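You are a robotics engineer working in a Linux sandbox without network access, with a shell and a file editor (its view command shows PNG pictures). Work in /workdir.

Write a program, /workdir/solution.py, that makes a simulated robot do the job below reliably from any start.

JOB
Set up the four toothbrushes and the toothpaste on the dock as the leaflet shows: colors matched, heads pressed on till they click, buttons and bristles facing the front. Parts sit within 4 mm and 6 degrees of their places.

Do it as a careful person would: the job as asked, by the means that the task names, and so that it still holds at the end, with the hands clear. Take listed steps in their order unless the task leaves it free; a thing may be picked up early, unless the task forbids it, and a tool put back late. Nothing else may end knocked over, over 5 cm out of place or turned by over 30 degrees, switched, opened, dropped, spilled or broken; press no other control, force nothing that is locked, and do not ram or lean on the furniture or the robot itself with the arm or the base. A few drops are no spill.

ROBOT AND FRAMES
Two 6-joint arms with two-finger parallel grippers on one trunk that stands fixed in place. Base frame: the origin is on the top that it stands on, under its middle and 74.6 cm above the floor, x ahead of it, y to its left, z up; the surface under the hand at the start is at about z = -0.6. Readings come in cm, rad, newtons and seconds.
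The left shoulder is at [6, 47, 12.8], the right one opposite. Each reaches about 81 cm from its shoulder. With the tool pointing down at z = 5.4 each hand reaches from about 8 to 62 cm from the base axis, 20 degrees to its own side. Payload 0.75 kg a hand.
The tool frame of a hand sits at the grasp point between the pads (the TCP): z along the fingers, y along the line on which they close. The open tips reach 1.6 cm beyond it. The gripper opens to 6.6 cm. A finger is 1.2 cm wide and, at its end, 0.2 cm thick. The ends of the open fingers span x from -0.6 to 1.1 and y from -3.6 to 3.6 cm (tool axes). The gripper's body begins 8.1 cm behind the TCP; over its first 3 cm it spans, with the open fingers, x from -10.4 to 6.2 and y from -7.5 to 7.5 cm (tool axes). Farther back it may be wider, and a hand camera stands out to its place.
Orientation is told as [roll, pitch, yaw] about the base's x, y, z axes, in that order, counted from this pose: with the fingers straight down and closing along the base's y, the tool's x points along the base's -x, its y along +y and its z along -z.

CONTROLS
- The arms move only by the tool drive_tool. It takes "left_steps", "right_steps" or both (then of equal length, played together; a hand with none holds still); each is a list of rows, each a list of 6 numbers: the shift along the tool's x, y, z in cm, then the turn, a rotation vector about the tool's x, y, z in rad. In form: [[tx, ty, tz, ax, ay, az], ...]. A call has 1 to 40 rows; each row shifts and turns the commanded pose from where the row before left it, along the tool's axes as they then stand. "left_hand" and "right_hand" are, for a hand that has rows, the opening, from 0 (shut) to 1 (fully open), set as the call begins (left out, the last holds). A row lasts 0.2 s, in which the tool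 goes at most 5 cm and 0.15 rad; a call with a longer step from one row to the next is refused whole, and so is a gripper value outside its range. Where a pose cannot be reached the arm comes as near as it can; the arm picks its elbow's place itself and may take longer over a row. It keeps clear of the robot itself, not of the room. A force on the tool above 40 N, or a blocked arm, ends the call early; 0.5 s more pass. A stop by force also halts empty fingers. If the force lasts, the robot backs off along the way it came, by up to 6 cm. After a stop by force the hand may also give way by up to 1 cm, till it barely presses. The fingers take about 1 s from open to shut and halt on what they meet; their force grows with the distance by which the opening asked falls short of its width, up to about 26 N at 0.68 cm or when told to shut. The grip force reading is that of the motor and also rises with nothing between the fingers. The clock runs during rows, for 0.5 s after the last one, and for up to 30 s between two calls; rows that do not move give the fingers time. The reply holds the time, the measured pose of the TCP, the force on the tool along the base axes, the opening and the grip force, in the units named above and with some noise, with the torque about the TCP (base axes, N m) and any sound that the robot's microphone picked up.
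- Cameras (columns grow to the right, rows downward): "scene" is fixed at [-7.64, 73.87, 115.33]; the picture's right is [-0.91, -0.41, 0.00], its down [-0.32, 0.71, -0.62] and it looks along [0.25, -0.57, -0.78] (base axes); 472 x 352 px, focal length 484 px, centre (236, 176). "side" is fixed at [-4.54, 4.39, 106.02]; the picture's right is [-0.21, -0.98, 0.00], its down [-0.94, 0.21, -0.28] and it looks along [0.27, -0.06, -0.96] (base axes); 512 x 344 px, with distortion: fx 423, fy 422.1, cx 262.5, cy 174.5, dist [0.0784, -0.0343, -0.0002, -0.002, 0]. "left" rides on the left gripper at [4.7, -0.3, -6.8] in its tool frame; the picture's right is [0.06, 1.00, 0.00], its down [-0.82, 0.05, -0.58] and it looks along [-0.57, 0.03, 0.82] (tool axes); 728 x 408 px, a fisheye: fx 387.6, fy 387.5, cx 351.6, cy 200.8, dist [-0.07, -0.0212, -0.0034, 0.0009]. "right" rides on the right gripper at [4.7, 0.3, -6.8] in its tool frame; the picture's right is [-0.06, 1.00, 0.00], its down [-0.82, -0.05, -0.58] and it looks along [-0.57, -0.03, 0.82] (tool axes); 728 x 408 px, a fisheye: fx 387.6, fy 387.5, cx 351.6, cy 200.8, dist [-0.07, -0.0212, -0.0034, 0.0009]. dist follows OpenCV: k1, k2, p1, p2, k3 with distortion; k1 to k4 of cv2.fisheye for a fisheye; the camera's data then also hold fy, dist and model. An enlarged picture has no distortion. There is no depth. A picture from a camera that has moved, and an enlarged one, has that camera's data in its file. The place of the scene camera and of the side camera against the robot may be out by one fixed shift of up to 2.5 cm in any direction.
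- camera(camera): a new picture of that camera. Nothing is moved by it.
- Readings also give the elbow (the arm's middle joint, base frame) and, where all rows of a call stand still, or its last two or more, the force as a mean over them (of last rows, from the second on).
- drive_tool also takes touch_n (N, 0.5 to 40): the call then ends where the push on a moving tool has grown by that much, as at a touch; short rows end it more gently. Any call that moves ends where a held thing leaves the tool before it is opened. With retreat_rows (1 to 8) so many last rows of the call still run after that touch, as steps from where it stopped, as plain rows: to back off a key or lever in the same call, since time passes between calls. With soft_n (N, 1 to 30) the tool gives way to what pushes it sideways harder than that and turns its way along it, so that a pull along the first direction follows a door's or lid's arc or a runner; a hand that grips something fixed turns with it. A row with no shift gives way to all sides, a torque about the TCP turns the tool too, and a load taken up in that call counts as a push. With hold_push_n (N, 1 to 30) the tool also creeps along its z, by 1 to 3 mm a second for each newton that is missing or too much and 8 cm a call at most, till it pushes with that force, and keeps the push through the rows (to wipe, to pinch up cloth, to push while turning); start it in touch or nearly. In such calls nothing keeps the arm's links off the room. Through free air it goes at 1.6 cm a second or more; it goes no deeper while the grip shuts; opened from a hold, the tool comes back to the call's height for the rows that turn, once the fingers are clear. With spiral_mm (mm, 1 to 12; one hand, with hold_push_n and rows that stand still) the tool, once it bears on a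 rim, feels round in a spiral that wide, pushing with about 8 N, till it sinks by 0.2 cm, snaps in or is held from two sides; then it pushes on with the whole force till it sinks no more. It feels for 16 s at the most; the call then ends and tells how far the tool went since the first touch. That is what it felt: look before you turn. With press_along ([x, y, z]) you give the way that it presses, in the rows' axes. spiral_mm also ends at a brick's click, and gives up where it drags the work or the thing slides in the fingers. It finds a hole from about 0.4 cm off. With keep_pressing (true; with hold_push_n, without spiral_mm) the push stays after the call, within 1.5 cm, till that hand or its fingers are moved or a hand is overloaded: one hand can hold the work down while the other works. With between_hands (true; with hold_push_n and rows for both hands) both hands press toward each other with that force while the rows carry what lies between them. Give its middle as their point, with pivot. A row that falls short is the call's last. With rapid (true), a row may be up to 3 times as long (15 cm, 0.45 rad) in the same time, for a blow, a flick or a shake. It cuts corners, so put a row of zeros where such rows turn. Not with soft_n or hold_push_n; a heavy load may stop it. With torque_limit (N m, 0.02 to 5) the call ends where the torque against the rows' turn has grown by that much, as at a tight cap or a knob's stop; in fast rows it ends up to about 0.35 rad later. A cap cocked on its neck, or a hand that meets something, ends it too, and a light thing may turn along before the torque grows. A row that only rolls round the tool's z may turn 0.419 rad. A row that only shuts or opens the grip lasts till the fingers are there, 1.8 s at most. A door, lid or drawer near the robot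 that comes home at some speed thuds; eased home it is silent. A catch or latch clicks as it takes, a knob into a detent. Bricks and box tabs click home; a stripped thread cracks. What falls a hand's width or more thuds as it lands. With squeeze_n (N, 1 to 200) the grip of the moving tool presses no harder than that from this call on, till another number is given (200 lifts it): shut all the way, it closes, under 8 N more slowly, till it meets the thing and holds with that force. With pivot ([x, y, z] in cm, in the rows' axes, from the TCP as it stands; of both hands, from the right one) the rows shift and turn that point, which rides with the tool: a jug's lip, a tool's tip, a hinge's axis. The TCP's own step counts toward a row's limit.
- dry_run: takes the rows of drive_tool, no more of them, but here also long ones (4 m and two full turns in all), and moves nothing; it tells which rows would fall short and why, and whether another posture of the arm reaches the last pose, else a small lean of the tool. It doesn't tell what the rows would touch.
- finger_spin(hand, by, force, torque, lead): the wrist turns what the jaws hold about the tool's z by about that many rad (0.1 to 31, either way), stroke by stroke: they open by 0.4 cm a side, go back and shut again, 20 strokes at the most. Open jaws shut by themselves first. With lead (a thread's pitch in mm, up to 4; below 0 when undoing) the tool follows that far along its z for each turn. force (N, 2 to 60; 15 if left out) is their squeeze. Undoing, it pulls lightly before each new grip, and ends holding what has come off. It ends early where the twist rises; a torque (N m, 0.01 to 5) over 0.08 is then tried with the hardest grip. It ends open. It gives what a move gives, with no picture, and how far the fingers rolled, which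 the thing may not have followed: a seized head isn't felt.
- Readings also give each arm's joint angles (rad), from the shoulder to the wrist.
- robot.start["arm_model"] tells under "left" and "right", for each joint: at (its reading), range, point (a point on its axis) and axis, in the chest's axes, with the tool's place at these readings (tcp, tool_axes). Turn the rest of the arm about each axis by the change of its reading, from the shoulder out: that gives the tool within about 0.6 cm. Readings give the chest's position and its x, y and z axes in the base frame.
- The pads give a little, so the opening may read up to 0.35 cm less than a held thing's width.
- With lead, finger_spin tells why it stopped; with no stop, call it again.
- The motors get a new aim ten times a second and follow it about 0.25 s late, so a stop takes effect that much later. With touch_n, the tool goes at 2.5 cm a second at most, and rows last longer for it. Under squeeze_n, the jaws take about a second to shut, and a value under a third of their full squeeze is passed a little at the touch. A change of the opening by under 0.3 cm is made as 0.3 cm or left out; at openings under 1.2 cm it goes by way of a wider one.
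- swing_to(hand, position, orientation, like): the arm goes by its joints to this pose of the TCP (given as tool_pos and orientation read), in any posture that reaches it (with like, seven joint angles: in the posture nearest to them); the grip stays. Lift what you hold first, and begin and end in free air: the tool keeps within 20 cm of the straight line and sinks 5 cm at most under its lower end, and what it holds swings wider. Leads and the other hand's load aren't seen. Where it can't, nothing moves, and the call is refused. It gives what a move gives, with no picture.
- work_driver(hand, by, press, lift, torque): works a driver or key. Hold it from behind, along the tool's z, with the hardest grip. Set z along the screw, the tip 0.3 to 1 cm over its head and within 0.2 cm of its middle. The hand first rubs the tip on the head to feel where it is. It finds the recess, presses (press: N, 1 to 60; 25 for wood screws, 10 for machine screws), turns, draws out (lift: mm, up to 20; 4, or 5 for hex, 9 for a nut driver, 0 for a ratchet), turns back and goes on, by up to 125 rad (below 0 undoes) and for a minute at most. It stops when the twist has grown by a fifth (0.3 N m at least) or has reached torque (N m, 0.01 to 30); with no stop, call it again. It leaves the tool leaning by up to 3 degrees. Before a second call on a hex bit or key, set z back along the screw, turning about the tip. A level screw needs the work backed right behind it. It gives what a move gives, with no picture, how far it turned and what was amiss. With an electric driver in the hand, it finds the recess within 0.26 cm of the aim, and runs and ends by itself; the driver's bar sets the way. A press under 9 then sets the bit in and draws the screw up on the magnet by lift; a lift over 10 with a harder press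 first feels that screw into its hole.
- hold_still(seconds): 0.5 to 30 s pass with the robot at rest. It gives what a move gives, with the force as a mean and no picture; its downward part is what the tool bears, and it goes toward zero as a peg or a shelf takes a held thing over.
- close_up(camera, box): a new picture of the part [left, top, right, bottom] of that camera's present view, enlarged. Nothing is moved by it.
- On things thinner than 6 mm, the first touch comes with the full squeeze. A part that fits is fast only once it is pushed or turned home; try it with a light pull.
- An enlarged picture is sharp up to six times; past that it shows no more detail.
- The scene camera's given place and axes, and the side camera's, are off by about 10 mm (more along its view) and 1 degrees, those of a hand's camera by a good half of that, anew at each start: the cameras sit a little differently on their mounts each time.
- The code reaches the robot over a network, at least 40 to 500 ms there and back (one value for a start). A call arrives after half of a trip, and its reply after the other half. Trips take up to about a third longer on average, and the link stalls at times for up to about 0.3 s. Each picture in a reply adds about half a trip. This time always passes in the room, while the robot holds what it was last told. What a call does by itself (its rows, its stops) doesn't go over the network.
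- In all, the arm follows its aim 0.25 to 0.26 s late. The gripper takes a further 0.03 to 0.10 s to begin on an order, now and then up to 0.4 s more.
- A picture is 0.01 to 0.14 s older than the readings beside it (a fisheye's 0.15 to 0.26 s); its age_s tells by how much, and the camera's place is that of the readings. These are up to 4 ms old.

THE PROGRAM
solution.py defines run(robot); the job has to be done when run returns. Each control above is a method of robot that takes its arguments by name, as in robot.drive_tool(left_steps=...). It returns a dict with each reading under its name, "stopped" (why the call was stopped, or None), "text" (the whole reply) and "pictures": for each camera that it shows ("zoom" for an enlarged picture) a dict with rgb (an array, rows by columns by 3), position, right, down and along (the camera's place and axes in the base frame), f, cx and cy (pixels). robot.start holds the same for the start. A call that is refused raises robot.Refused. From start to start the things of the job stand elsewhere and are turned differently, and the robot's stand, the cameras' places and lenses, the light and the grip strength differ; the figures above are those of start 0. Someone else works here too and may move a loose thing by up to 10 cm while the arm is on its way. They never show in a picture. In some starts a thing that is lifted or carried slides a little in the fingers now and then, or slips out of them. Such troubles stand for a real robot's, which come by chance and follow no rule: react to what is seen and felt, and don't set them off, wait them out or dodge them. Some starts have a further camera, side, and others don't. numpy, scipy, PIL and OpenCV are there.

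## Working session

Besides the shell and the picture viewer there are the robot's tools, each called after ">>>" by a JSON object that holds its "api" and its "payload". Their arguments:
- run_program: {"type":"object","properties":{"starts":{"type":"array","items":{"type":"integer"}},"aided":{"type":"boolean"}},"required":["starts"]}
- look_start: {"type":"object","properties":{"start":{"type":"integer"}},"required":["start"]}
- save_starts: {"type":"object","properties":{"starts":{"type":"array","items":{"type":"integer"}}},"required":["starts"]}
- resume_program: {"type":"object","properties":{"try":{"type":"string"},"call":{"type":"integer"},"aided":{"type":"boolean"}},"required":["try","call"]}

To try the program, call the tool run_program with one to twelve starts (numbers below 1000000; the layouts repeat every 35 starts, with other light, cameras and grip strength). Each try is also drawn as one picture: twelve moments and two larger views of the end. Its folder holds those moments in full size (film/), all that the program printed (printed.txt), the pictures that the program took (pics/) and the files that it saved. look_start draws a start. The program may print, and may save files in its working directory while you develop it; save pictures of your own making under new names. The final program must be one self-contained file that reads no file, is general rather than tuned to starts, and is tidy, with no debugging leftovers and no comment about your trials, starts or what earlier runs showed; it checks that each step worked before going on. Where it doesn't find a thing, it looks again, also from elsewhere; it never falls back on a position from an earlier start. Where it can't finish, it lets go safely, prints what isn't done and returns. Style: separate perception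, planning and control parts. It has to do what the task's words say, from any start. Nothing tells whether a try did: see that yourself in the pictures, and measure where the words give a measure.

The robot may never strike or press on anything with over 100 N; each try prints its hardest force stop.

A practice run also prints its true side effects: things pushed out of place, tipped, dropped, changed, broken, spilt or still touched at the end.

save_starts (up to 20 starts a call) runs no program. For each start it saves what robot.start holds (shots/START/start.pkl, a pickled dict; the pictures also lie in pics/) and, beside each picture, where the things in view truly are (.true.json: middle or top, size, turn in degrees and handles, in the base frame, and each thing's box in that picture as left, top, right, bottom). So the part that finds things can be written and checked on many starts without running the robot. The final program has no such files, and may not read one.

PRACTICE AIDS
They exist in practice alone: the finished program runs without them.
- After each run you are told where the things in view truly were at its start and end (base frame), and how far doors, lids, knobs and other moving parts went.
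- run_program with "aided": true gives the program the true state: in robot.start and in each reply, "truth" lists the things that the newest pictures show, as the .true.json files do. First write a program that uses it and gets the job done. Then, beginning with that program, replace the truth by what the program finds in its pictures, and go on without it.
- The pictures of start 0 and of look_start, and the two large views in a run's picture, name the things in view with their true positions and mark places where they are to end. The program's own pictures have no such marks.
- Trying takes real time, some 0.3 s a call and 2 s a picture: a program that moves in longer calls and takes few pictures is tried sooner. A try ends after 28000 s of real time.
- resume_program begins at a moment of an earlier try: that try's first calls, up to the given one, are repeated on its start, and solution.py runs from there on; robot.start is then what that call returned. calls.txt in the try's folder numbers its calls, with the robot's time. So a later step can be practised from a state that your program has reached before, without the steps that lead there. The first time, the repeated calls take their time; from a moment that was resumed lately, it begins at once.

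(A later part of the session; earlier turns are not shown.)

```bash
cd /workdir && cat src/00*.py src/05*.py src/50*.py
```

```text
"""Set up the toothbrush station: handles, rings, heads, covers and toothpaste, in the leaflet's order.

The file has five parts: geometry and models, perception, planning, control and the job itself.
Lengths are in cm, angles in rad.  A pose is a 4x4 matrix.  A part's frame has its origin in the
middle of its foot, z up its axis and -y toward its front (button, bristles, the dock's FRONT).
"""
from collections import deque
from contextlib import suppress
from copy import copy
from functools import cached_property

import cv2
import numpy as np
from scipy.optimize import least_squares
from scipy.sparse.csgraph import dijkstra
from scipy.spatial.transform import Rotation

cv2.setNumThreads(1)
DEG = np.pi / 180
RANDOM = np.random.default_rng(1)


class Setback(Exception):
    """A step did not work out; the caller looks again and tries anew."""


# ======================================================================================
# Geometry
# ======================================================================================

def turn(axis, angle):
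    """Pose(s) turned about the x (0), y (1) or z (2) axis."""
    angle = np.asarray(angle, float)
    pose = np.zeros(angle.shape + (4, 4))
    i, j = (axis + 1) % 3, (axis + 2) % 3
    pose[..., axis, axis] = pose[..., 3, 3] = 1
    pose[..., i, i] = pose[..., j, j] = np.cos(angle)
    pose[..., j, i] = np.sin(angle)
    pose[..., i, j] = -pose[..., j, i]
    return pose


def shift(offset):
    """Pose(s) shifted by the offset."""
    offset = np.asarray(offset, float)
    pose = np.tile(np.eye(4), offset.shape[:-1] + (1, 1))
    pose[..., :3, 3] = offset
    return pose


def up(height):
    return shift([0, 0, height])


def inverse(pose):
    return np.linalg.inv(pose)


def apply(pose, points):
    """Points (n x 3) carried by a pose or by a stack of poses."""
    return points @ np.swapaxes(pose[..., :3, :3], -1, -2) + pose[..., None, :3, 3]


def from_twist(twist):
    """Pose from a shift and a rotation vector."""
    pose = shift(twist[:3])
    pose[:3, :3] = Rotation.from_rotvec(twist[3:]).as_matrix()
    return pose


def to_twist(pose):
    return np.concatenate([pose[..., :3, 3], Rotation.from_matrix(pose[..., :3, :3]).as_rotvec()], -1)


def adjoint(pose):
    """Matrix that takes a small twist from the pose's own frame to the outer frame."""
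    rotation = pose[:3, :3]
    return np.block([[rotation, np.cross(pose[:3, 3], rotation.T).T], [np.zeros((3, 3)), rotation]])


def spread(pose, frame, shifts, turns):
    """Covariance, in the frame of `pose`, of independent shifts and turns along the axes of `frame`."""
    root = adjoint(inverse(pose) @ frame) * np.r_[np.broadcast_to(shifts, 3), np.broadcast_to(turns, 3)]
    return root @ root.T


def norm(vectors):
    return np.sqrt(np.einsum('...i,...i', vectors, vectors))


def unit(vectors):
    return vectors / (norm(vectors)[..., None] + 1e-12)


def wrap(angle):
    return (angle + np.pi) % (2 * np.pi) - np.pi


def yaw_of(pose):
    return np.arctan2(pose[1, 0] - pose[0, 1], pose[0, 0] + pose[1, 1])


def tilt_of(pose):
    return np.arccos(np.clip(pose[2, 2], -1, 1))


def upright(x, y, yaw, z=0.0):
    return shift([x, y, z]) @ turn(2, yaw)


def between(first, last, shares):
    """Poses on the straight way from one pose to another."""
    twist = to_twist(inverse(first) @ last)
    return np.array([first @ from_twist(share * twist) for share in shares])


def box_corners(low, high):
    return np.stack(np.meshgrid(*zip(low, high)), -1).reshape(-1, 3)


def grid(low, high, step):
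    """Points (x, y) that cover a rectangle."""
    return np.mgrid[low[0]:high[0]:step, low[1]:high[1]:step].reshape(2, -1).T.astype(float)
# Joint angles are kept in the right arm's sense; MIRROR turns an arm's readings into that.
SIDES = ('left', 'right')
MIRROR = {'left': np.array([-1, 1, 1, -1, 1, -1]), 'right': np.ones(6)}
# The ranges leave out the stretched elbow and the straight wrist, where the tool cannot be steered.
JOINT_LOW = np.array([-2.0, -1.7, 0.45, -2.95, 0.22, -2.95])
JOINT_HIGH = np.array([2.0, 1.17, 2.95, 2.95, 2.15, 2.95])
UPPER_ARM, FOREARM, HAND_LENGTH = np.array([5.955, 0, 30.0]), 30.0, 19.97
FULL_OPENING = 6.6
PINCH = np.array([0.3, 0, 0.7])  # where the pads hold a thing, in the tool's frame
DOWN = turn(1, np.pi)


class Kinematics:
    """An arm's geometry, with its errors: joint offsets and twists of its base and of its camera's mount."""

    ERROR_SIZES = np.repeat([0.015, 0.05, 0.6, 0.01, 0.6, 0.008], 3)

    def __init__(self, shoulder, mount, errors=np.zeros(18)):
        self.offsets = errors[:6]
        self.base = shift(shoulder) @ from_twist(errors[6:12])
        self.mount = mount @ from_twist(errors[12:])

    def links(self, q):
        """Poses of the elbow, the wrist and the tool for joint readings (... x 6)."""
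        q = q + self.offsets
        elbow = self.base @ turn(2, q[..., 0]) @ turn(1, q[..., 1]) @ shift(UPPER_ARM)
        wrist = elbow @ turn(1, q[..., 2] - np.pi / 2) @ shift([FOREARM, 0, 0]) @ turn(0, q[..., 3])
        tool = wrist @ turn(1, q[..., 4]) @ turn(0, q[..., 5]) @ (turn(1, np.pi / 2) @ up(HAND_LENGTH))
        return elbow, wrist, tool

    def tool(self, q):
        return self.links(q)[2]

    def camera(self, q):
        return self.tool(q) @ self.mount

    def angles(self, tool):
        """Joint readings for tool poses, with the wrist bent forward; nan if out of reach."""
        tool = inverse(self.base) @ tool
        wrist = tool[..., :3, 3] - HAND_LENGTH * tool[..., :3, 2]
        upper, crook, span = norm(UPPER_ARM), np.arctan2(UPPER_ARM[0], UPPER_ARM[2]), norm(wrist)
        span = np.where((span > 5) & (span < upper + FOREARM), span, np.nan)
        q0 = np.arctan2(wrist[..., 1], wrist[..., 0])
        q1 = (np.arccos(wrist[..., 2] / span) - crook
              - np.arccos((upper ** 2 + span ** 2 - FOREARM ** 2) / (2 * upper * span)))
        q2 = np.arccos((span ** 2 - upper ** 2 - FOREARM ** 2) / (2 * upper * FOREARM)) + crook
        rest = turn(1, np.pi / 2 - q1 - q2) @ turn(2, -q0) @ tool @ turn(1, -np.pi / 2)
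        return np.stack([q0, q1, q2, np.arctan2(rest[..., 1, 0], -rest[..., 2, 0]),
                         np.arccos(np.clip(rest[..., 0, 0], -1, 1)),
                         np.arctan2(rest[..., 0, 1], rest[..., 0, 2])], -1) - self.offsets


def hand_balls(opening, closing=None):
    """Balls (x, y, z, r) in the tool's frame that cover the hand, and its fingertips' way to a smaller opening."""
    finger = np.array([[0, 0.12, 1.42, 0.2], [0.6, 0.12, 1.42, 0.2], [-0.15, 0.3, 0.9, 0.35], [0.65, 0.3, 0.9, 0.35],
                       [-0.35, 0.5, 0.1, 0.5], [0.7, 0.5, 0.1, 0.5], [-0.6, 0.85, -1, 0.75], [0.8, 0.85, -1, 0.75],
                       [-1, 1.3, -2.5, 1.05], [1, 1.3, -2.5, 1.05], [-1.6, 1.65, -4.5, 1.3], [1.9, 1.65, -4.5, 1.3],
                       [-0.9, 1.7, -6.7, 1.4], [1.1, 1.7, -6.7, 1.4]])
    half = np.vstack([finger + [0, opening / 2, 0, 0], finger[:4] + [0, (closing or opening) / 2, 0, 0],
                      [[-0.6, 6.3, -8.9, 1.7], [0.9, 6.3, -8.9, 1.7], [0.1, 3.4, -9, 2.2], [-9.5, 1, -10.9, 2.2]]])
    middle = [[5.1, 0, -8.2, 1.3], [3.2, 0, -8.5, 1], [-3.2, 0, -10, 2.2], [-6.3, 0, -11.3, 3], [-0.4, 0, -11.3, 3.6],
              [0, 0, -15.5, 3.7], [0, 0, -20, 4]]
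    return np.vstack([half, half * [1, -1, 1, 1], middle])


def finger_hulls(opening):
    """Corners of the convex pieces of both fingers, in the tool's frame."""
    slices = [(1.65, -0.25, 0.85, 0, 0.25), (-3.2, -2.3, 2.2, 0.4, 2.5), (-4.6, -2.9, 3.2, 0.5, 2.7),
              (-7.5, -2, 2.3, 0.3, 2.7)]
    return [np.array([[x, side * (y + opening / 2), z] for z, *span in pair for x in span[:2] for y in span[2:]])
            for pair in zip(slices, slices[1:]) for side in (1, -1)]
# ======================================================================================
# Planning
# ======================================================================================

class Space:
    """The room that one arm has among the solids, its hand and load being covered by the given balls."""

    FAR = 3.0
    JOINT_REACH = np.array([45, 45, 35, 25, 25, 22])

    def __init__(self, kinematics, solids, balls, floor):
        self.kinematics, self.balls, self.floor = kinematics, balls, floor
        self.solids = [(shape, inverse(pose)) for shape, pose in solids]

    def clearances(self, q):
        """Middles of the balls that cover the arm, and the free distance round each, for joint angles (n x 6)."""
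        elbow, wrist, tool = self.kinematics.links(q)
        shoulder, elbow, wrist = self.kinematics.base[:3, 3], elbow[:, None, :3, 3], wrist[:, None, :3, 3]
        shares = np.array([[0], [0.18], [0.36], [0.54], [0.72]])
        links = np.hstack([elbow + shares[:-1] * (shoulder - elbow), elbow + shares[1:] * (wrist - elbow)])
        hand = apply(tool, self.balls[:, :3])
        middles, radii = np.hstack([hand, links]), np.r_[self.balls[:, 3], np.full(links.shape[1], 3.5)]
        free = np.hstack([hand[..., 2] - self.floor, links[..., 2]])
        for shape, back in self.solids:
            free = np.minimum(free, shape.distance(middles @ back[:3, :3].T + back[:3, 3], self.FAR + 4))
        squares = (hand * hand).sum(2)[:, :, None] + (links * links).sum(2)[:, None] - 2 * hand @ links.swapaxes(1, 2)
        free[:, :hand.shape[1]] = np.minimum(free[:, :hand.shape[1]], np.sqrt(np.abs(squares.min(2))) - 3.5
                                             + 9 * (self.balls[:, 2] < -13))
        return middles, np.minimum(free - radii, self.FAR)

    def room(self, q):
        """The least free distance for each row of joint angles; -1 where they are out of range."""
        result = np.full(len(q), -1.0)
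        usable = in_range(q)
        if usable.any():
            result[usable] = self.clearances(q[usable])[1].min(1)
        return result

    def length(self, first, last):
        return norm((last - first) * self.JOINT_REACH)

    def waypoints(self, q, count):
        """Random postures near q that are lifted or drawn back from it."""
        tool = self.kinematics.tool(q)
        size = RANDOM.uniform(2, 22, (count, 1))
        away = np.array([0, 0, 1]) - RANDOM.uniform(0, 0.9, (count, 1)) * tool[:3, 2] + RANDOM.normal(0, 0.2, (count, 3))
        tucked = q + size / 22 * (np.r_[q[0], -0.5, 1.2, q[3:]] - q + RANDOM.normal(0, 0.2, (count, 6)))
        return np.vstack([self.kinematics.angles(shift(size * unit(away)) @ tool), tucked])

    def path(self, start, goal):
        """Joint angles, from start to goal, between which the arm can go straight and keep clear."""
        end_middles, end_free = self.clearances(np.array([start, goal]))

        def clear(q, margin):
            middles, free = self.clearances(q)
            needed = end_free[:, None] - 0.1 + 0.06 * margin * (norm(middles - end_middles[:, None]) - 0.5)
            return (free >= np.minimum(needed.min(0), margin)).all(1)

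        for count, margin in ((8, 2.8), (20, 2.4), (40, 1.6), (50, 0.9)):
            nodes = np.vstack([self.waypoints(q, count) for q in (start, goal, (start + goal) / 2)])
            nodes = nodes[in_range(nodes)]
            nodes = np.vstack([start, goal, nodes[clear(nodes, margin)]])
            lengths = self.length(nodes[:, None], nodes) + 6
            checked = np.zeros(lengths.shape, bool)
            for _ in range(8 * count):
                before = dijkstra(lengths, indices=1, return_predecessors=True)[1]
                if before[0] < 0:
                    break
                route = [0]
                while route[-1] != 1:
                    route.append(before[route[-1]])
                for a, b in zip(route, route[1:]):
                    if not checked[a, b] and not clear(np.linspace(nodes[a], nodes[b], int(lengths[a, b])), margin).all():
                        lengths[a, b] = lengths[b, a] = np.inf
                        break
                    checked[a, b] = True
                else:
                    return nodes[route]
        raise Setback('no clear path')


def in_range(q):
    """Whether the joints are within their ranges, with the wrist well ahead of the arm's own axis."""
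    reach = UPPER_ARM[0] * np.cos(q[..., 1]) + UPPER_ARM[2] * np.sin(q[..., 1]) + FOREARM * np.sin(q[..., 1] + q[..., 2])
    return ((q > JOINT_LOW) & (q < JOINT_HIGH)).all(-1) & (reach > 7)


def vantages(space, targets, distances, elevations):
    """Random postures with room round the arm, from which its camera looks roughly at one of the targets."""
    found, count = np.zeros((0, 6)), 1500
    for stretch in (1, 1, 1.2, 1.5):
        camera = (shift(RANDOM.choice(targets, count)) @ turn(2, RANDOM.uniform(-np.pi, np.pi, count))
                  @ turn(0, np.pi / 2 + RANDOM.uniform(*elevations, count) * DEG) @ turn(2, RANDOM.normal(0, 0.45, count))
                  @ shift(on_axis(-stretch * RANDOM.uniform(*distances, count)))
                  @ turn(0, RANDOM.normal(-0.12, 0.15, count)) @ turn(1, RANDOM.normal(0, 0.2, count)))
        q = space.kinematics.angles(camera @ inverse(space.kinematics.mount))
        found = np.vstack([found, q[space.room(q) > 2]])
        if len(found) > 150 / stretch ** 4:
            break
    return found


def sharpness(points, eye):
    """How well a camera makes out things at these points, from 0 to 1."""
    return np.minimum(1, 40 / norm(points - eye)) ** 3


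def cheapest(costs):
    """The index of the least cost."""
    if not np.isfinite(costs).any():
        raise Setback('no posture serves')
    return np.unravel_index(np.argmin(costs), costs.shape)
```

```bash
cd /workdir && cat src/15*.py src/30*.py src/37*.py
```

```text
COLOURS = ('blue', 'pink', 'green', 'orange')
SOCKET_X = {'blue': -12.5, 'pink': -6.5, 'green': -0.5, 'orange': 5.5, 'teal': 12.2}
SOCKET_FLOOR, SOCKET_TOP = 1.42, 4.2
HANDLE_SHOULDER, RING_HEIGHT, TRAY_TOP = 12.17, 0.7, 0.8
WORK_AREA = (-6, -68), (66, 58)
LEAFLET_LEAN = turn(0, -32 * DEG)


def on_axis(heights):
    return np.outer(heights, [0, 0, 1.0])


def build_dock():
    shape = Shape('dock')
    for colour, x in SOCKET_X.items():
        outer, inner = (2.285, 1.86) if colour == 'teal' else (1.937, 1.497)
        shape.lathe([(SOCKET_FLOOR, outer), (SOCKET_TOP, outer)], 0.9, 0.5, (x, 0))
        shape.rim(SOCKET_TOP, outer, 20, 0.7, (x, 0)).rim(SOCKET_TOP, inner, 20, 1, (x, 0))
        if colour != 'teal':
            shape.rim(1.62, outer + 0.01, 16, 1, (x, 0)).rim(2.34, outer + 0.01, 16, 1, (x, 0))
    border = [(13.763 * sx + 2.225 * np.cos(angle), 2.256 * sy + 2.225 * np.sin(angle))
              for quarter, (sx, sy) in enumerate([(1, 1), (-1, 1), (-1, -1), (1, -1)])
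              for angle in (quarter + np.linspace(0, 1, 5)) * np.pi / 2]
    for z, weight in ((1.376, 1), (0.287, 0.6)):
        shape.line([(x, y, z) for x, y in border + border[:1]], 1.1, weight)
    for x, y in ((15.9, 2), (13.5, 4.4), (15.1, 3.6)):
        shape.box([-x, -y, 0], [x, y, 1.3])
    shape.probe([(x, 0, 1.5) for x in (-13, -9.5, -3.5, 2.5, 8.7, 13)], 3.2, 6.5, (0, 1, 0))
    return shape.probe([(0, y, 1.5) for y in (-2, 2)], 14.7, 18)


def build_tray():
    shape = Shape('tray').box([-11, -8, 0], [11, 8, TRAY_TOP])
    for z, weight in ((TRAY_TOP, 1), (0.05, 0.4)):
        shape.line([(x, y, z) for x, y in ((11, 8), (-11, 8), (-11, -8), (11, -8), (11, 8))], 1, weight)
    for x in (-8.25, -2.75, 2.75, 8.25):
        shape.lathe([(TRAY_TOP, 0.9), (1.8, 0.9)], 9, at=(x, 5.48)).rim(1.8, 0.9, 12, 1, (x, 5.48))
        shape.lathe([(TRAY_TOP, 0.7), (1.4, 0.7), (1.45, 0.32), (2, 0.32)], 9, at=(x, 0))
        shape.lathe([(TRAY_TOP, 0.18), (2.2, 0.18)], 9, at=(x, -5.5))
    shape.probe([(x, 0, TRAY_TOP) for x in (-9.5, 0, 9.5)], 7, 9.5, (0, 1, 0))
    return shape.probe([(0, y, TRAY_TOP) for y in (-6.5, -3, 3, 6.5)], 10, 12.5)


def build_leaflet():
    shape = Shape('leaflet').box([-21.1, 0, 0], [21.1, 14, 31])
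    shape.line([(-21.1, 0, 28), (-21.1, 0, 0.7), (21.1, 0, 0.7), (21.1, 0, 28)], 1)
    ends = [[(x, 0, z), (x, 0, z + 1.5), (1.2 * x, 0, z), (1.3 * x, 0, z)] for x in (-19.8, 19.8) for z in (2, 5)]
    foot = [[(x, 0, 2.1), (x + 1, 0, 2.4), (x, -1, -0.6), (x + 1, -1.6, -1)] for x in (-19, -10, -2, 8, 18)]
    shape.probes = np.array(ends + foot)
    return shape


def build_handle():
    shape = Shape('handle')
    shape.lathe([(0, 1.44), (3, 1.46), (8.5, 1.455), (10.3, 1.395), (HANDLE_SHOULDER, 1.305)], 0.45)
    shape.lathe([(HANDLE_SHOULDER, 0.556), (12.78, 0.556)], 0.2).lathe([(12.78, 0.24), (14.8, 0.24), (15, 0.12)], 0.2)
    shape.rim(0.05, 1.44, 20, 0.5).rim(2.87, 1.48, 20).rim(3.2, 1.48, 20)
    return shape.rim(HANDLE_SHOULDER, 1.305, 24).rim(12.78, 0.556, 12)


def build_ring():
    shape = Shape('ring').lathe([(0, 1.3), (0.6, 1.3), (RING_HEIGHT, 1.24)], 0.3)
    return shape.rim(0.02, 1.3, 32).rim(0.6, 1.3, 32, 0.6).rim(0.69, 1.245, 32).rim(0.69, 0.66, 20)


def build_head():
    shape = Shape('head')
    shape.lathe([(0, 0.98), (0.44, 0.985), (2.15, 0.585), (3.98, 0.36), (5.4, 0.333)], 0.18)
    return shape.rim(0.01, 0.98, 24).rim(0.36, 0.99, 24).box([-0.55, -0.8, 5.4], [0.55, 0.42, 7.6])


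def build_cover():
    shape = Shape('cover', 36).lathe([(0, 1.28), (7.87, 1.27), (8.4, 0.497)], 0.35)
    return shape.rim(0, 1.28, 24).rim(0, 1.06, 24).rim(8.4, 0.497, 16).rim(7.87, 1.27, 24, 0.6)


def build_paste():
    shape = Shape('toothpaste')
    shape.lathe([(0, 1.8), (3.57, 1.81), (10.59, 1.815), (13.78, 1.745), (14.2, 1.39)], 0.5)
    shape.rim(0.15, 1.8, 24, 0.5).rim(3.57, 1.82, 24).rim(10.59, 1.82, 24)
    return shape.rim(11.49, 1.8, 24).rim(14.2, 1.39, 24)


def build_fingertips():
    """The open fingers' edges that their camera sees, in the tool's frame."""
    edge = np.array([[1.592, 4.259, -1.282], [0.767, 3.521, 1.718], [0.767, 3.342, 1.718], [-0.137, 3.281, 1.551],
                     [-1.265, 3.608, -1.449]])
    return Shape('fingertips').line(edge, 0.1).line(edge * [1, -1, 1], 0.1)


FINGERTIPS = build_fingertips()
DOCK, TRAY, LEAFLET = build_dock(), build_tray(), build_leaflet()
HANDLE, RING, HEAD, COVER, PASTE = build_handle(), build_ring(), build_head(), build_cover(), build_paste()
ROUND = np.linspace(0, 2 * np.pi, 40, endpoint=False)
BUTTON = np.c_[0.55 * np.cos(ROUND), np.full(len(ROUND), -1.53), 7.96 + 0.94 * np.sin(ROUND)]
HANDLE_WITH_BUTTON = build_handle().loop(BUTTON, 1.5)
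# The patch that tells a part's front, and the piece that hides it from behind, as corners of convex bodies.
FRONTS = {HANDLE: (BUTTON, np.c_[1.45 * np.cos(ROUND), 1.45 * np.sin(ROUND), np.resize([3, 12], len(ROUND))]),
          HEAD: (box_corners([-0.46, -0.84, 5.52], [0.46, 0, 7.34]), box_corners([-0.52, 0, 5.4], [0.52, 0.4, 7.55]))}
# The heights between which a part wears its colour.
BANDS = {HANDLE: (3.6, 11.6), RING: (0.3, 0.6), HEAD: (0.16, 0.3), COVER: (1, 7), PASTE: (4, 10)}
TRUNK = Shape('trunk').lathe([(0, 6.3), (5, 6.3), (14, 4), (100, 3)], 999)
ARM_BASE = Shape('arm base').box([-22, -10.2, 0], [10.2, 10.2, 1.2]).lathe([(1, 9), (2.5, 6.5), (17, 6)], 999)
ARM_BASE.box([-19, -5, 0], [0, 5, 6])
PARKED_ARM = Shape('parked arm').box([-20, -8, 20], [28, 8, 70])


class Thing:
    """A thing on the table: its shape and colour, its pose (None while unknown) and where on what it belongs."""

    def __init__(self, shape, colour, support=None, seat=None):
        self.shape, self.colour, self.support, self.seat = shape, colour, support, seat
        self.name = f'{colour} {shape.name}'
        self.pose = self.last_place = None
        self.held = self.front_known = self.clicked = self.done = False

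    def lose(self, place):
        """The thing is no longer where it was, but likely near the given place."""
        self.pose, self.last_place = None, place
        self.held = self.front_known = self.clicked = self.done = False

    @property
    def middle(self):
        return apply(self.pose, self.shape.bounds).mean(0)

    @property
    def corners(self):
        return apply(self.pose, self.shape.corners)

    @property
    def goal(self):
        return self.support.pose @ self.seat

    @property
    def offset(self):
        """The pose as seen from the goal."""
        return inverse(self.goal) @ self.pose

    def sits(self, lift=0.0):
        """Whether it stands on its seat, or up to `lift` over it, however it is turned."""
        offset = self.offset
        return norm(offset[:2, 3]) < 0.35 and -0.35 < offset[2, 3] < lift + 0.3 and tilt_of(offset) < 5.5 * DEG


class Scene:
    """All that is known of the table, whose top is the plane z = 0.  `parts` is in the leaflet's order."""

    def __init__(self, shoulders):
        self.dock, self.tray, self.leaflet = Thing(DOCK, 'white'), Thing(TRAY, 'wood'), Thing(LEAFLET, 'white')
        sockets = {colour: shift([x, 0, SOCKET_FLOOR]) for colour, x in SOCKET_X.items()}
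        handles = [Thing(HANDLE, colour, self.dock, sockets[colour]) for colour in COLOURS]
        on_ring = up(HANDLE_SHOULDER + RING_HEIGHT)
        self.steps = [handles,
                      [Thing(RING, handle.colour, handle, up(HANDLE_SHOULDER)) for handle in handles],
                      [Thing(HEAD, handle.colour, handle, on_ring) for handle in handles],
                      [Thing(COVER, 'clear', handle, on_ring) for handle in handles],
                      [Thing(PASTE, 'teal', self.dock, sockets['teal'])]]
        self.parts = sum(self.steps, [])
        self.things = [self.dock, self.tray, self.leaflet] + self.parts
        self.bases = {side: upright(*shoulder[:2], 0) for side, shoulder in shoulders.items()}

    def missing(self):
        return [thing for thing in self.things if thing.pose is None and not thing.held]

    def solids(self, without=()):
        """(shape, pose) of all that stands on the table."""
        things = [(thing.shape, thing.pose) for thing in self.things if thing.pose is not None and thing not in without]
        return things + [(TRUNK, np.eye(4))] + [(ARM_BASE, pose) for pose in self.bases.values()]

    def screens(self, without=()):
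        """The solids that cannot be seen through."""
        return [(shape, pose) for shape, pose in self.solids(without) if shape is not COVER]

    def ground(self, points):
        """The points (x, y) with the height of what a thing would rest on there."""
        points = np.pad(points[:, :2], ((0, 0), (0, 1)))
        for thing, top in ((self.tray, TRAY_TOP), (self.dock, SOCKET_FLOOR)):
            if thing.pose is not None:
                points[(np.abs(apply(inverse(thing.pose), points)) < thing.shape.bounds[1])[:, :2].all(1), 2] = top
        return points
class Fit:
    """Where a shape was found: pose, its covariance, the share of its edges that were seen (score),
    and the share that could be seen at all (shown)."""

    def __init__(self, pose, cov, score, shown):
        self.pose, self.cov, self.score, self.shown = pose, cov, score, shown

    def good(self, shown):
        return self.score > 0.55 and self.shown > shown


def hidden(eye, points, screens):
    """Which points lie behind one of the screens, given as (shape, pose)."""
    result = np.zeros(len(points), bool)
    for shape, pose in screens:
        local = apply(inverse(pose), np.vstack([eye, points]))
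        if (local.min(0) < shape.bounds[1]).all() and (local.max(0) > shape.bounds[0]).all():
            result |= shape.hides(local[0], local[1:], 0.03)
    return result


def visible_edges(view, shape, pose, screens):
    """Edge samples of a shape that a view can show, and the share that they are of its outline."""
    samples = shape.outline(apply(inverse(pose), view.eye[None])[0])
    points = apply(pose, samples[:, :3])
    seen = view.shows(points)
    if seen.any():
        seen[seen] = ~hidden(view.eye, points[seen], screens)
    return samples[seen], samples[seen, 6].sum() / (samples[:, 6].sum() + 1e-9)


def edge_motion(view, pose, samples):
    """Pixels and picture normals of edge samples, and how a twist of the pose moves them along these."""
    relative = view.back @ pose
    points = apply(relative, samples[:, :3])
    tangents = samples[:, 3:6] @ relative[:3, :3].T
    flat = points[:, :2] / points[:, 2:]
    along = unit(tangents[:, :2] - flat * tangents[:, 2:])
    normals = np.stack([-along[:, 1], along[:, 0]], 1)
    pull = (np.c_[normals, -(normals * flat).sum(1)] * view.f / points[:, 2:]) @ relative[:3, :3]
    return flat * view.f + view.centre, normals, np.c_[pull, np.cross(samples[:, :3], pull)]


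def align(motion, offsets, strengths, weights, pull, starts, width):
    """Slide edge samples onto picture edges from several starts; return the best step and its information.

    Steps are in units of the prior's deviations, and `pull` is where the prior's middle lies."""
    trust = 60 / max(weights.sum(), 40)
    squares = (motion[:, :, None] * motion[:, None, :]).reshape(len(motion), -1)
    steps = starts
    for sigma in np.geomspace(max(width, 1.5), 1.2, 9 if width > 3 else 4):
        gaps = offsets - (steps @ motion.T).astype(np.float32)[..., None]
        shares = strengths * np.exp(gaps * gaps * np.float32(-0.5 / sigma ** 2))
        match = shares.max(2)
        shares *= (weights * trust / (shares.sum(2) + 0.25))[..., None] / sigma
        information = (shares.sum(2) @ squares).reshape(-1, 6, 6) + np.eye(6)
        steps = np.linalg.solve(information, ((shares * offsets).sum(2) @ motion + pull)[..., None])[..., 0]
    best = np.argmax(match @ weights / weights.sum() - 0.004 * ((steps - pull) ** 2).sum(1))
    return steps[best], information[best], match[best] @ weights / weights.sum()


def fit_shape(views, shape, pose, cov, screens=(), tries=40):
    """Fit a shape to the edges in the views, near a pose with the given covariance.

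    `screens` lists (shape, pose) of things that may hide it."""
    views = [view.coarsened(shape.detail * norm(view.eye - apply(pose, shape.marks[:, :3]).mean(0))) for view in views]
    values, vectors = np.linalg.eigh(cov)
    root = vectors * np.sqrt(np.maximum(values, 1e-12))
    scatter = np.random.default_rng(0).normal(size=(tries, 6)) * 1.2
    scatter[0] = 0
    gone = np.zeros(6)
    for scale, count in ((1, tries), (0.25, max(1, tries // 4)), (0, 1)):
        found, shown = [], 0
        for view in views:
            samples, share = visible_edges(view, shape, pose, screens)
            if len(samples) >= 8:
                pixels, normals, motion = edge_motion(view, pose, samples)
                motion = motion @ root
                reach = int(np.clip(2.8 * scale * np.percentile(norm(motion), 80), 6, 110))
                found.append((motion, *view.edges_across(pixels, normals, reach), samples[:, 6]))
                shown = max(shown, share)
        if not found:
            return Fit(pose, cov, 0.0, 0.0)
        motion, offsets, strengths, weights = (np.concatenate(column) for column in zip(*found))
        width = min(0.6 * scale * np.median(norm(motion)), 25)
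        step, information, score = align(motion, offsets, strengths, weights, -gone, scale * scatter[:count], width)
        pose = pose @ from_twist(root @ step)
        gone += step
    return Fit(pose, root @ np.linalg.inv(information) @ root.T, score, shown)
def best_views(views, points, screens, count):
    """The views that show the points largest."""
    def merit(view):
        seen = view.shows(points) & ~hidden(view.eye, points, screens)
        return seen.mean() ** 2 * view.f / norm(points.mean(0) - view.eye)

    merits = np.array([merit(view) for view in views])
    return [views[index] for index in np.argsort(-merits)[:count] if merits[index] > 0.4 * merits.max()]


def find_large(views, thing, screens=(), slack=(0, 0)):
    """The best fit of the dock, the tray or the leaflet; `slack` is what the cameras' height and tilt may be off."""
    (stances, shifts, turns), = stances_of(thing.shape)
    shifts, turns = np.add(shifts, [0, 0, slack[0]]), np.add(turns, [slack[1], slack[1], 0])
    fits = [Fit(None, None, 0.0, 0.0)]
    for pose in scan_contrast(views, thing, stances, np.pad(grid(*WORK_AREA, 1), ((0, 0), (0, 1))), 3):
        chosen = best_views(views, apply(pose, thing.shape.probes[:, :2].reshape(-1, 3)), screens, 4)
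        for start in pose @ standing(1 if thing.shape is LEAFLET else 2):
            fits.append(fit_shape(chosen, thing.shape, start, spread(start, shift(start[:3, 3]), shifts, turns),
                                  screens, tries=80 // max(len(chosen), 1)))
    return max(fits, key=lambda fit: fit.score * (fit.shown > 0.5))


def unexplained_grain(view, scene):
    """The view's edges without those of the things that are known."""
    mask = view.free.copy()
    for shape, pose in scene.solids([scene.tray]):
        corners = apply(pose, shape.hull * [1, shape is not LEAFLET, 1])
        if shape not in (TRUNK, ARM_BASE) and (apply(view.back, corners)[:, 2] > 0).any():
            view.paint(mask, corners, 0, 3)
    return view.grain * mask


def guesses(view, scene, shape):
    """Poses, with their covariances, at which the view may show a missing part of the shape."""
    places = scene.ground(grid(*WORK_AREA, 0.33))
    for solid, pose in scene.solids(scene.things):
        places = places[solid.distance(apply(inverse(pose), places), 1) > 0.5]
    for stances, shifts, turns in stances_of(shape):
        wanted = sum(part.shape is shape for part in scene.missing())
        if wanted:
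            for pose in scan_outlines(view, unexplained_grain(view, scene), shape, stances, places, wanted + 2):
                yield pose, spread(pose, shift((pose @ up(shape.height / 2))[:3, 3]), shifts, turns)


def overlaps(shape, pose, solids):
    """Whether a part in this pose would stand inside one of the solids."""
    points = apply(pose, on_axis(np.linspace(0.2, 0.8, 5) * shape.height))
    return any((other.distance(apply(inverse(place), points), 1) < 0.15).mean() > 0.3 for other, place in solids)


def colour_of(view, shape, pose):
    """The colour that a part wears, or 'clear' if it shows none."""
    eye = apply(inverse(pose), view.eye[None])[0]
    heights, angles = (values.ravel() for values in np.meshgrid(
        np.linspace(*BANDS[shape], 5), np.arctan2(eye[1], eye[0]) + np.linspace(-0.8, 0.8, 9)))
    radii = 0.99 * shape.radius(heights)
    points = apply(pose, np.c_[radii * np.cos(angles), radii * np.sin(angles), heights])
    tint = np.median(view.tints(view.pixels_at(points)), 0)
    if norm(tint) < (0.45 if shape is COVER else 0.15):
        return 'clear'
    return max(COLOURS + ('teal',), key=lambda colour: tint @ unit(np.array(TINTS[colour])))


def fit_again(view, thing, screens, slack):
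    """Fit a thing near where it is known to be, `slack` being how far it may have shifted."""
    pose, shape = thing.pose, thing.shape
    if tilt_of(pose) > 6 * DEG:
        return fit_shape([view], shape, pose, spread(pose, shift(thing.middle), [slack, slack, 0.2], 0.05), screens)
    pose = upright(*pose[:2, 3], yaw_of(pose), pose[2, 3])
    turns = [0.003, 0.003, slack / 15] if thing.support is None else [0.03 if shape is RING else 0.012] * 2 + [1e-4]
    return fit_shape([view], shape, pose, spread(pose, pose, [slack, slack, 0.12], turns), screens)


def fit_in_hand(view, shape, tool, in_hand):
    """Fit a held part, first close to where it was in the hand, then as if it had slid."""
    pose = tool @ in_hand
    for slack in (1, 3):
        fit = fit_shape([view], shape, pose, spread(pose, tool @ shift(PINCH), [0.2 * slack, 0.06, 0.2 * slack],
                                                   [0.025, 0.06 * slack, 0.025]), tries=40 * slack)
        if fit.score > 0.7:
            break
    return fit
```

```bash
cd /workdir && cat src/10*.py src/20*.py; cat dev/e_step.py dev/build.py dev/cp.py dev/ed.py; ls dev runs
```

```text
# ======================================================================================
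# Models of the things
# ======================================================================================

class Shape:
    """A thing's build: solids that block, hide and cast outlines, fixed edges such as rims, and probes,
    each two points on the thing and two beside it, by which it is told from its surroundings."""

    def __init__(self, name, detail=np.inf):
        self.name = name
        self.detail = detail              # pixels per cm beyond which its edges look too soft
        self.probes = np.zeros((0, 4, 3))
        self.cones = np.zeros((0, 6))     # x, y, z0, r0, z1, r1
        self.boxes = np.zeros((0, 2, 3))  # low corner, high corner
        self.flanks = np.zeros((0, 6))    # x, y, z, r, dr/dz, weight
        self.marks = np.zeros((0, 7))     # point, tangent, weight

    def lathe(self, profile, step, weight=1.0, at=(0, 0)):
        """Add a solid of revolution, given as (z, r) pairs."""
        for (z0, r0), (z1, r1) in zip(profile, profile[1:]):
            self.cones = np.vstack([self.cones, [*at, z0, r0, z1, r1]])
            count = round((z1 - z0) / step)
            slope = (r1 - r0) / (z1 - z0)
            for z in z0 + (np.arange(count) + 0.5) * (z1 - z0) / max(count, 1):
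                self.flanks = np.vstack([self.flanks, [*at, z, r0 + slope * (z - z0), slope, weight]])
        return self

    def box(self, low, high):
        self.boxes = np.concatenate([self.boxes, [[low, high]]])
        return self

    def loop(self, points, weight=1.0):
        """Add a smooth closed edge through the points."""
        tangents = unit(np.roll(points, -1, 0) - np.roll(points, 1, 0))
        self.marks = np.vstack([self.marks, np.c_[points, tangents, np.full(len(points), weight)]])
        return self

    def rim(self, z, r, count, weight=1.0, at=(0, 0)):
        angles = (np.arange(count) + 0.5) * 2 * np.pi / count
        return self.loop(np.c_[at[0] + r * np.cos(angles), at[1] + r * np.sin(angles), np.full(count, z)], weight)

    def line(self, corners, step, weight=1.0):
        """Add straight edges from corner to corner."""
        corners = np.array(corners, float)
        for a, b in zip(corners, corners[1:]):
            count = max(1, round(norm(b - a) / step))
            for share in (np.arange(count) + 0.5) / count:
                self.marks = np.vstack([self.marks, [*(a + share * (b - a)), *unit(b - a), weight]])
        return self

    def probe(self, middles, inner, outer, way=(1, 0, 0)):
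        """Add probes across the thing."""
        reach = np.outer([inner, -inner, outer, -outer], way)
        self.probes = np.concatenate([self.probes, np.array(middles, float)[:, None] + reach])
        return self

    @cached_property
    def bounds(self):
        x, y, z0, r0, z1, r1 = self.cones.T
        r = np.maximum(r0, r1)
        corners = np.vstack([np.c_[x - r, y - r, z0], np.c_[x + r, y + r, z1], self.boxes.reshape(-1, 3)])
        return np.array([corners.min(0), corners.max(0)])

    @property
    def height(self):
        return self.bounds[1, 2]

    @property
    def corners(self):
        return box_corners(*self.bounds)

    @cached_property
    def hull(self):
        """Points whose convex hull covers the solids."""
        x, y, z, r = np.vstack([self.cones[:, :4], self.cones[:, [0, 1, 4, 5]]]).T[..., None]
        angles = np.arange(12) * np.pi / 6
        rims = np.stack(np.broadcast_arrays(x + r * np.cos(angles), y + r * np.sin(angles), z), -1)
        return np.vstack([rims.reshape(-1, 3)] + [box_corners(*box) for box in self.boxes])

    def radius(self, z):
        return np.interp(z, self.cones[:, [2, 4]].ravel(), self.cones[:, [3, 5]].ravel())

    def distance(self, points, far):
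        """Distance of points from the solids, up to `far`."""
        near = ((points > self.bounds[0] - far) & (points < self.bounds[1] + far)).all(-1)
        p = points[near][:, None]
        x, y, z0, r0, z1, r1 = self.cones.T
        z = np.clip(p[..., 2], z0, z1)
        outward = np.hypot(p[..., 0] - x, p[..., 1] - y) - r0 - (r1 - r0) * (z - z0) / (z1 - z0)
        result = np.full(points.shape[:-1], float(far))
        result[near] = np.hstack([np.hypot(np.maximum(outward, 0), p[..., 2] - z),
                                  norm(p - np.clip(p, self.boxes[:, 0], self.boxes[:, 1]))]).min(1, initial=far)
        return result

    def edges(self, eye):
        """All edge samples (point, tangent, weight) for an eye in the shape's frame, hidden or not."""
        x, y, z, r, slope, weight = self.flanks.T
        toward = np.arctan2(eye[1] - y, eye[0] - x)
        cosine = (r + slope * (eye[2] - z)) / (np.hypot(eye[0] - x, eye[1] - y) + 1e-9)
        samples = [self.marks]
        for side in (1, -1):
            angle = toward + side * np.arccos(np.clip(cosine, -1, 1))
            c, s = np.cos(angle), np.sin(angle)
            samples.append(np.stack([x + r * c, y + r * s, z, slope * c, slope * s, np.ones_like(z),
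                                     weight * (np.abs(cosine) < 0.95)], 1))
        return np.vstack(samples)

    def outline(self, eye):
        """The edge samples that the shape itself does not hide, weighted by how long they look."""
        samples = self.edges(eye)
        samples[:, 6] *= norm(np.cross(unit(samples[:, :3] - eye), samples[:, 3:6]))
        return samples[(samples[:, 6] > 0) & ~self.hides(eye, samples[:, :3], -0.015)]

    def hides(self, eye, points, margin):
        """Which points lie behind the solids, grown by the margin."""
        ray = eye - points + 1e-9
        hidden = np.zeros(len(points), bool)
        if len(self.cones):
            x, y, z0, r0, z1, r1 = self.cones.T
            slope = (r1 - r0) / (z1 - z0)
            (px, py, pz), (dx, dy, dz) = points.T[..., None], ray.T[..., None]
            ta, tb = (z0 - margin - pz) / dz, (z1 + margin - pz) / dz
            first, last = np.maximum(np.minimum(ta, tb), 0), np.minimum(np.maximum(ta, tb), 1)
            radius, growth = r0 + margin + slope * (pz - z0), slope * dz
            a = dx * dx + dy * dy - growth * growth
            b = (px - x) * dx + (py - y) * dy - radius * growth
            c = (px - x) ** 2 + (py - y) ** 2 - radius * radius
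            for t in (first, last, np.clip(-b / (a + 1e-12), first, last)):
                hidden |= ((first < last) & ((a * t + 2 * b) * t + c < 0)).any(1)
        for low, high in self.boxes:
            ta, tb = (low - margin - points) / ray, (high + margin - points) / ray
            hidden |= np.maximum(np.minimum(ta, tb).max(1), 0) < np.minimum(np.maximum(ta, tb).min(1), 1)
        return hidden
# ======================================================================================
# Perception
# ======================================================================================

# Colours as log(red / green) and log(blue / green).
TINTS = {'blue': (-0.4, 0.7), 'pink': (0.26, 0.08), 'green': (-0.56, -0.5), 'orange': (0.44, -0.6),
         'teal': (-1.1, 0.03), 'wood': (0.08, -0.17)}


class View:
    """An undistorted picture with its camera's pose and the colour that white has in that camera.

    `free` marks the pixels that the fingers leave."""

    def __init__(self, picture, pose, white):
        self.white = white
        light = cv2.GaussianBlur(np.square(picture['rgb'], dtype=np.float32), (0, 0), 0.8)
        self.rgb = np.rint(np.sqrt(light)).astype(np.uint8)
        self.f = picture['f']
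        self.centre = np.array([picture['cx'], picture['cy']]) - 0.5
        self.size = np.array(self.rgb.shape[1::-1])
        self.free = np.pad(np.ones(self.size[::-1] - 2, np.uint8), 1)
        self.place(pose)

    def place(self, pose):
        self.pose, self.back, self.eye = pose, inverse(pose), pose[:3, 3]

    def coarsened(self, f):
        """The view with a focal length of at most f."""
        if f >= self.f:
            return self
        view = copy(self)
        view.size = (self.size * f / self.f).astype(int)
        view.rgb = cv2.resize(self.rgb, view.size, interpolation=cv2.INTER_AREA)
        view.free = cv2.resize(self.free, view.size, interpolation=cv2.INTER_NEAREST)
        view.f, view.centre = self.f * view.size[0] / self.size[0], (self.centre + 0.5) * view.size / self.size - 0.5
        return view

    def project(self, points):
        local = points @ self.back[:3, :3].T + self.back[:3, 3]
        return local[..., :2] / np.maximum(local[..., 2:], 1e-3) * self.f + self.centre

    def cells(self, x, y, z):
        """Flat indices of the pixels nearest to points in the camera's frame."""
        (width, height), scale = self.size.tolist(), self.f / np.maximum(z, 1)
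        column = np.clip(x * scale + float(self.centre[0] + 0.5), 0, width - 1).astype(np.int32)
        return np.clip(y * scale + float(self.centre[1] + 0.5), 0, height - 1).astype(np.int32) * width + column

    def pixels_at(self, points):
        return self.rgb.reshape(-1, 3)[self.cells(*apply(self.back, points).T)]

    def shows(self, points):
        pixels = self.project(points)
        inside = ((pixels > 3) & (pixels < self.size - 4)).all(-1)
        cells = np.where(inside[..., None], pixels + 0.5, 0).astype(int)
        return inside & (self.free[cells[..., 1], cells[..., 0]] > 0)

    def paint(self, mask, corners, value, margin=0):
        """Set the pixels of a mask that a convex body covers."""
        hull = cv2.convexHull(np.clip(self.project(corners) + 0.5, -2e4, 2e4).astype(np.int32))
        cv2.fillConvexPoly(mask, hull, value)
        return cv2.polylines(mask, [hull], True, value, int(2 * margin) + 1)

    def levels(self, rgb):
        return np.log(rgb * np.float32(self.white.mean() / self.white) + 8)

    def tints(self, rgb):
        levels = self.levels(rgb)
        return levels[..., ::2] - levels[..., 1:2]

    def cue(self, colour):
        """How well each pixel goes with a colour, from 0 to 1."""
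        if colour == 'white':
            red, green, blue = np.moveaxis(self.levels(self.rgb), 2, 0)
            return np.clip(0.5 * np.minimum(np.minimum(red, green), blue) - 1.8 - np.abs(blue - red), 0, 1)
        tint, tints = np.float32(TINTS[colour]), self.tints(self.rgb)
        along, aside = tints @ tint / (tint @ tint), tints @ (tint[::-1] * np.float32([1, -1])) / (tint @ tint)
        return np.clip(np.minimum(along, 1) - np.maximum(np.abs(aside) - 0.2 * along, 0), 0, 1)

    @cached_property
    def grain(self):
        """Each pixel's edge as a complex number: its strength (0 to 1), at twice the angle at which it runs."""
        logs = cv2.GaussianBlur(np.log(self.rgb + np.float32(30)), (0, 0), 1)
        x, y = cv2.Sobel(logs, -1, 1, 0), cv2.Sobel(logs, -1, 0, 1)
        field = cv2.GaussianBlur(np.dstack([(y * y - x * x).sum(2), -2 * (x * y).sum(2)]), (0, 0), 1.4)
        return (field[..., 0] + 1j * field[..., 1]) / (norm(field) + 0.002)

    def edges_across(self, pixels, normals, reach, keep=5):
        """Offsets and strengths (0 to 1) of the clearest edges on a line across each pixel."""
        across = np.arange(-reach - 2, reach + 3)[None, :, None] * normals[:, None] + pixels[:, None]
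        along = normals[:, None, ::-1] * [1, -1]
        lines = [cv2.remap(self.rgb, (across + side * along).astype(np.float32), None, cv2.INTER_LINEAR,
                           borderMode=cv2.BORDER_REPLICATE).astype(np.float32) for side in (-3, -1, 1, 3)]
        mean = sum(lines) / 4
        light = mean ** 2.4
        rise = norm(light[:, 2:] - light[:, :-2])
        askew = norm(lines[3] - lines[0])[:, 2:-2] / 3
        before, here, after = rise[:, :-2], rise[:, 1:-1], rise[:, 2:]
        contrast = np.maximum(norm(mean[:, 3:-1] - mean[:, 1:-3]) - askew, 0) / (mean[:, 2:-2].mean(2) + 60)
        strength = np.where((here > before) & (here >= after), contrast ** 2 / (contrast ** 2 + 0.03 ** 2), 0)
        offset = np.arange(-reach, reach + 1) + 0.5 * (after - before) / np.maximum(2 * here - before - after, 1e-3)
        best = np.argsort(strength * (np.abs(np.arange(-reach, reach + 1)) * 0.3 / reach - 1), 1)[:, :keep]
        strength = np.take_along_axis(strength, best, 1)
        return np.where(strength > 0, np.take_along_axis(offset, best, 1), 0).astype(np.float32), strength
exec(open('/workdir/dev/e_find.py').read())
def experiment(robot):
    c=setup(robot)
    n=int(open('/workdir/dev/steps.txt').read())
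    for step in c.scene.steps[:n]: c.do_step(step)
import glob,sys,re
src='\n\n'.join(open(f).read() for f in sorted(glob.glob('/workdir/src/*.py')))
open('/workdir/dev/lib.py','w').write(src+'\nLOG=lambda *a:None\nSHOW=lambda *a:None\n')
if 'final' in sys.argv: open('/workdir/solution.py','w').write(re.sub(r'(?m)^ *(LOG|SHOW)\(.*\n','',src))
elif len(sys.argv)>1:
    open('/workdir/solution.py','w').write(src.replace('def run(robot)','def run_job(robot)')+'\n\n'+open('/workdir/dev/'+sys.argv[1]+'.py').read()+'''
def run(robot):
    import sys,traceback;sys.path.insert(0,'/workdir/dev');import hooks
    dev=hooks.Dev(robot,globals())
    try: experiment(dev)
    except Exception: LOG(traceback.format_exc());print(traceback.format_exc()[-300:])
''')
"""load a checkpoint and views of a run offline"""
from sv import *
import hooks
def cp(path):
    G=vars(lib);G['DEV']=None
    return hooks.restore('/workdir/runs/'+path,G)[1]
def vw(run,n,white=np.array([200.,200,200])):
    d,pairs,truth=pickle.load(open('/workdir/runs/%s/v%04d.pkl'%(run,n),'rb'));v=unpack(d);v.white=d.get('white',white);v.pairs=pairs;v.truth=truth;return v
def sub(f,a,b):
    import glob
    f=glob.glob('/workdir/src/%s*'%f)[0] if '/' not in f else f
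    s=open(f).read();assert s.count(a)==1,(f,s.count(a),a);open(f,'w').write(s.replace(a,b))
def cut(f,a,b,new):
    import glob
    f=glob.glob('/workdir/src/%s*'%f)[0] if '/' not in f else f
    s=open(f).read();i=s.index(a);j=s.index(b,i+1) if b else len(s);open(f,'w').write(s[:i]+new+s[j:])
dev:
__pycache__
build.py
c4.pkl
c4.py
c5.py
c6.pkl
c6.py
cal.pkl
cal1.py
cal2.py
cal3.py
calib.pkl
cp.py
e_all.py
e_find.py
e_h.py
e_step.py
e_survey.py
e_x.py
ed.py
g_dock.py
g_fing.py
g_hand.py
g_handle.py
g_head.py
g_parts.py
geo.py
hooks.py
k0.py
layouts.py
leaf10.pkl
leaf5.pkl
lib.py
limit.txt
m0.py
m1.py
m2.py
m3.py
mock.py
mont.py
resume.txt
steps.txt
sv.py
t.py
t2.py
t3.py
tr.py
why.py

runs:
003_start5
004_start5
006_start0
006_start10
006_start23
006_start5
007_start0
007_start10
007_start5
008_start10
008_start23
009_start0
010_start0
011_start13
011_start19
011_start28
011_start5
011_start6
011_start7
011_start8
012_start0
012_start15
012_start21
013_start15
014_start15
015_start15
016_start15
017_start15
018_start15
019_start12
019_start20
019_start28
019_start31
019_start5
019_start6
019_start7
019_start8
020_start28
020_start31
020_start5
021_start5
022_start5
023_start15
023_start28
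023_start31
023_start5
```

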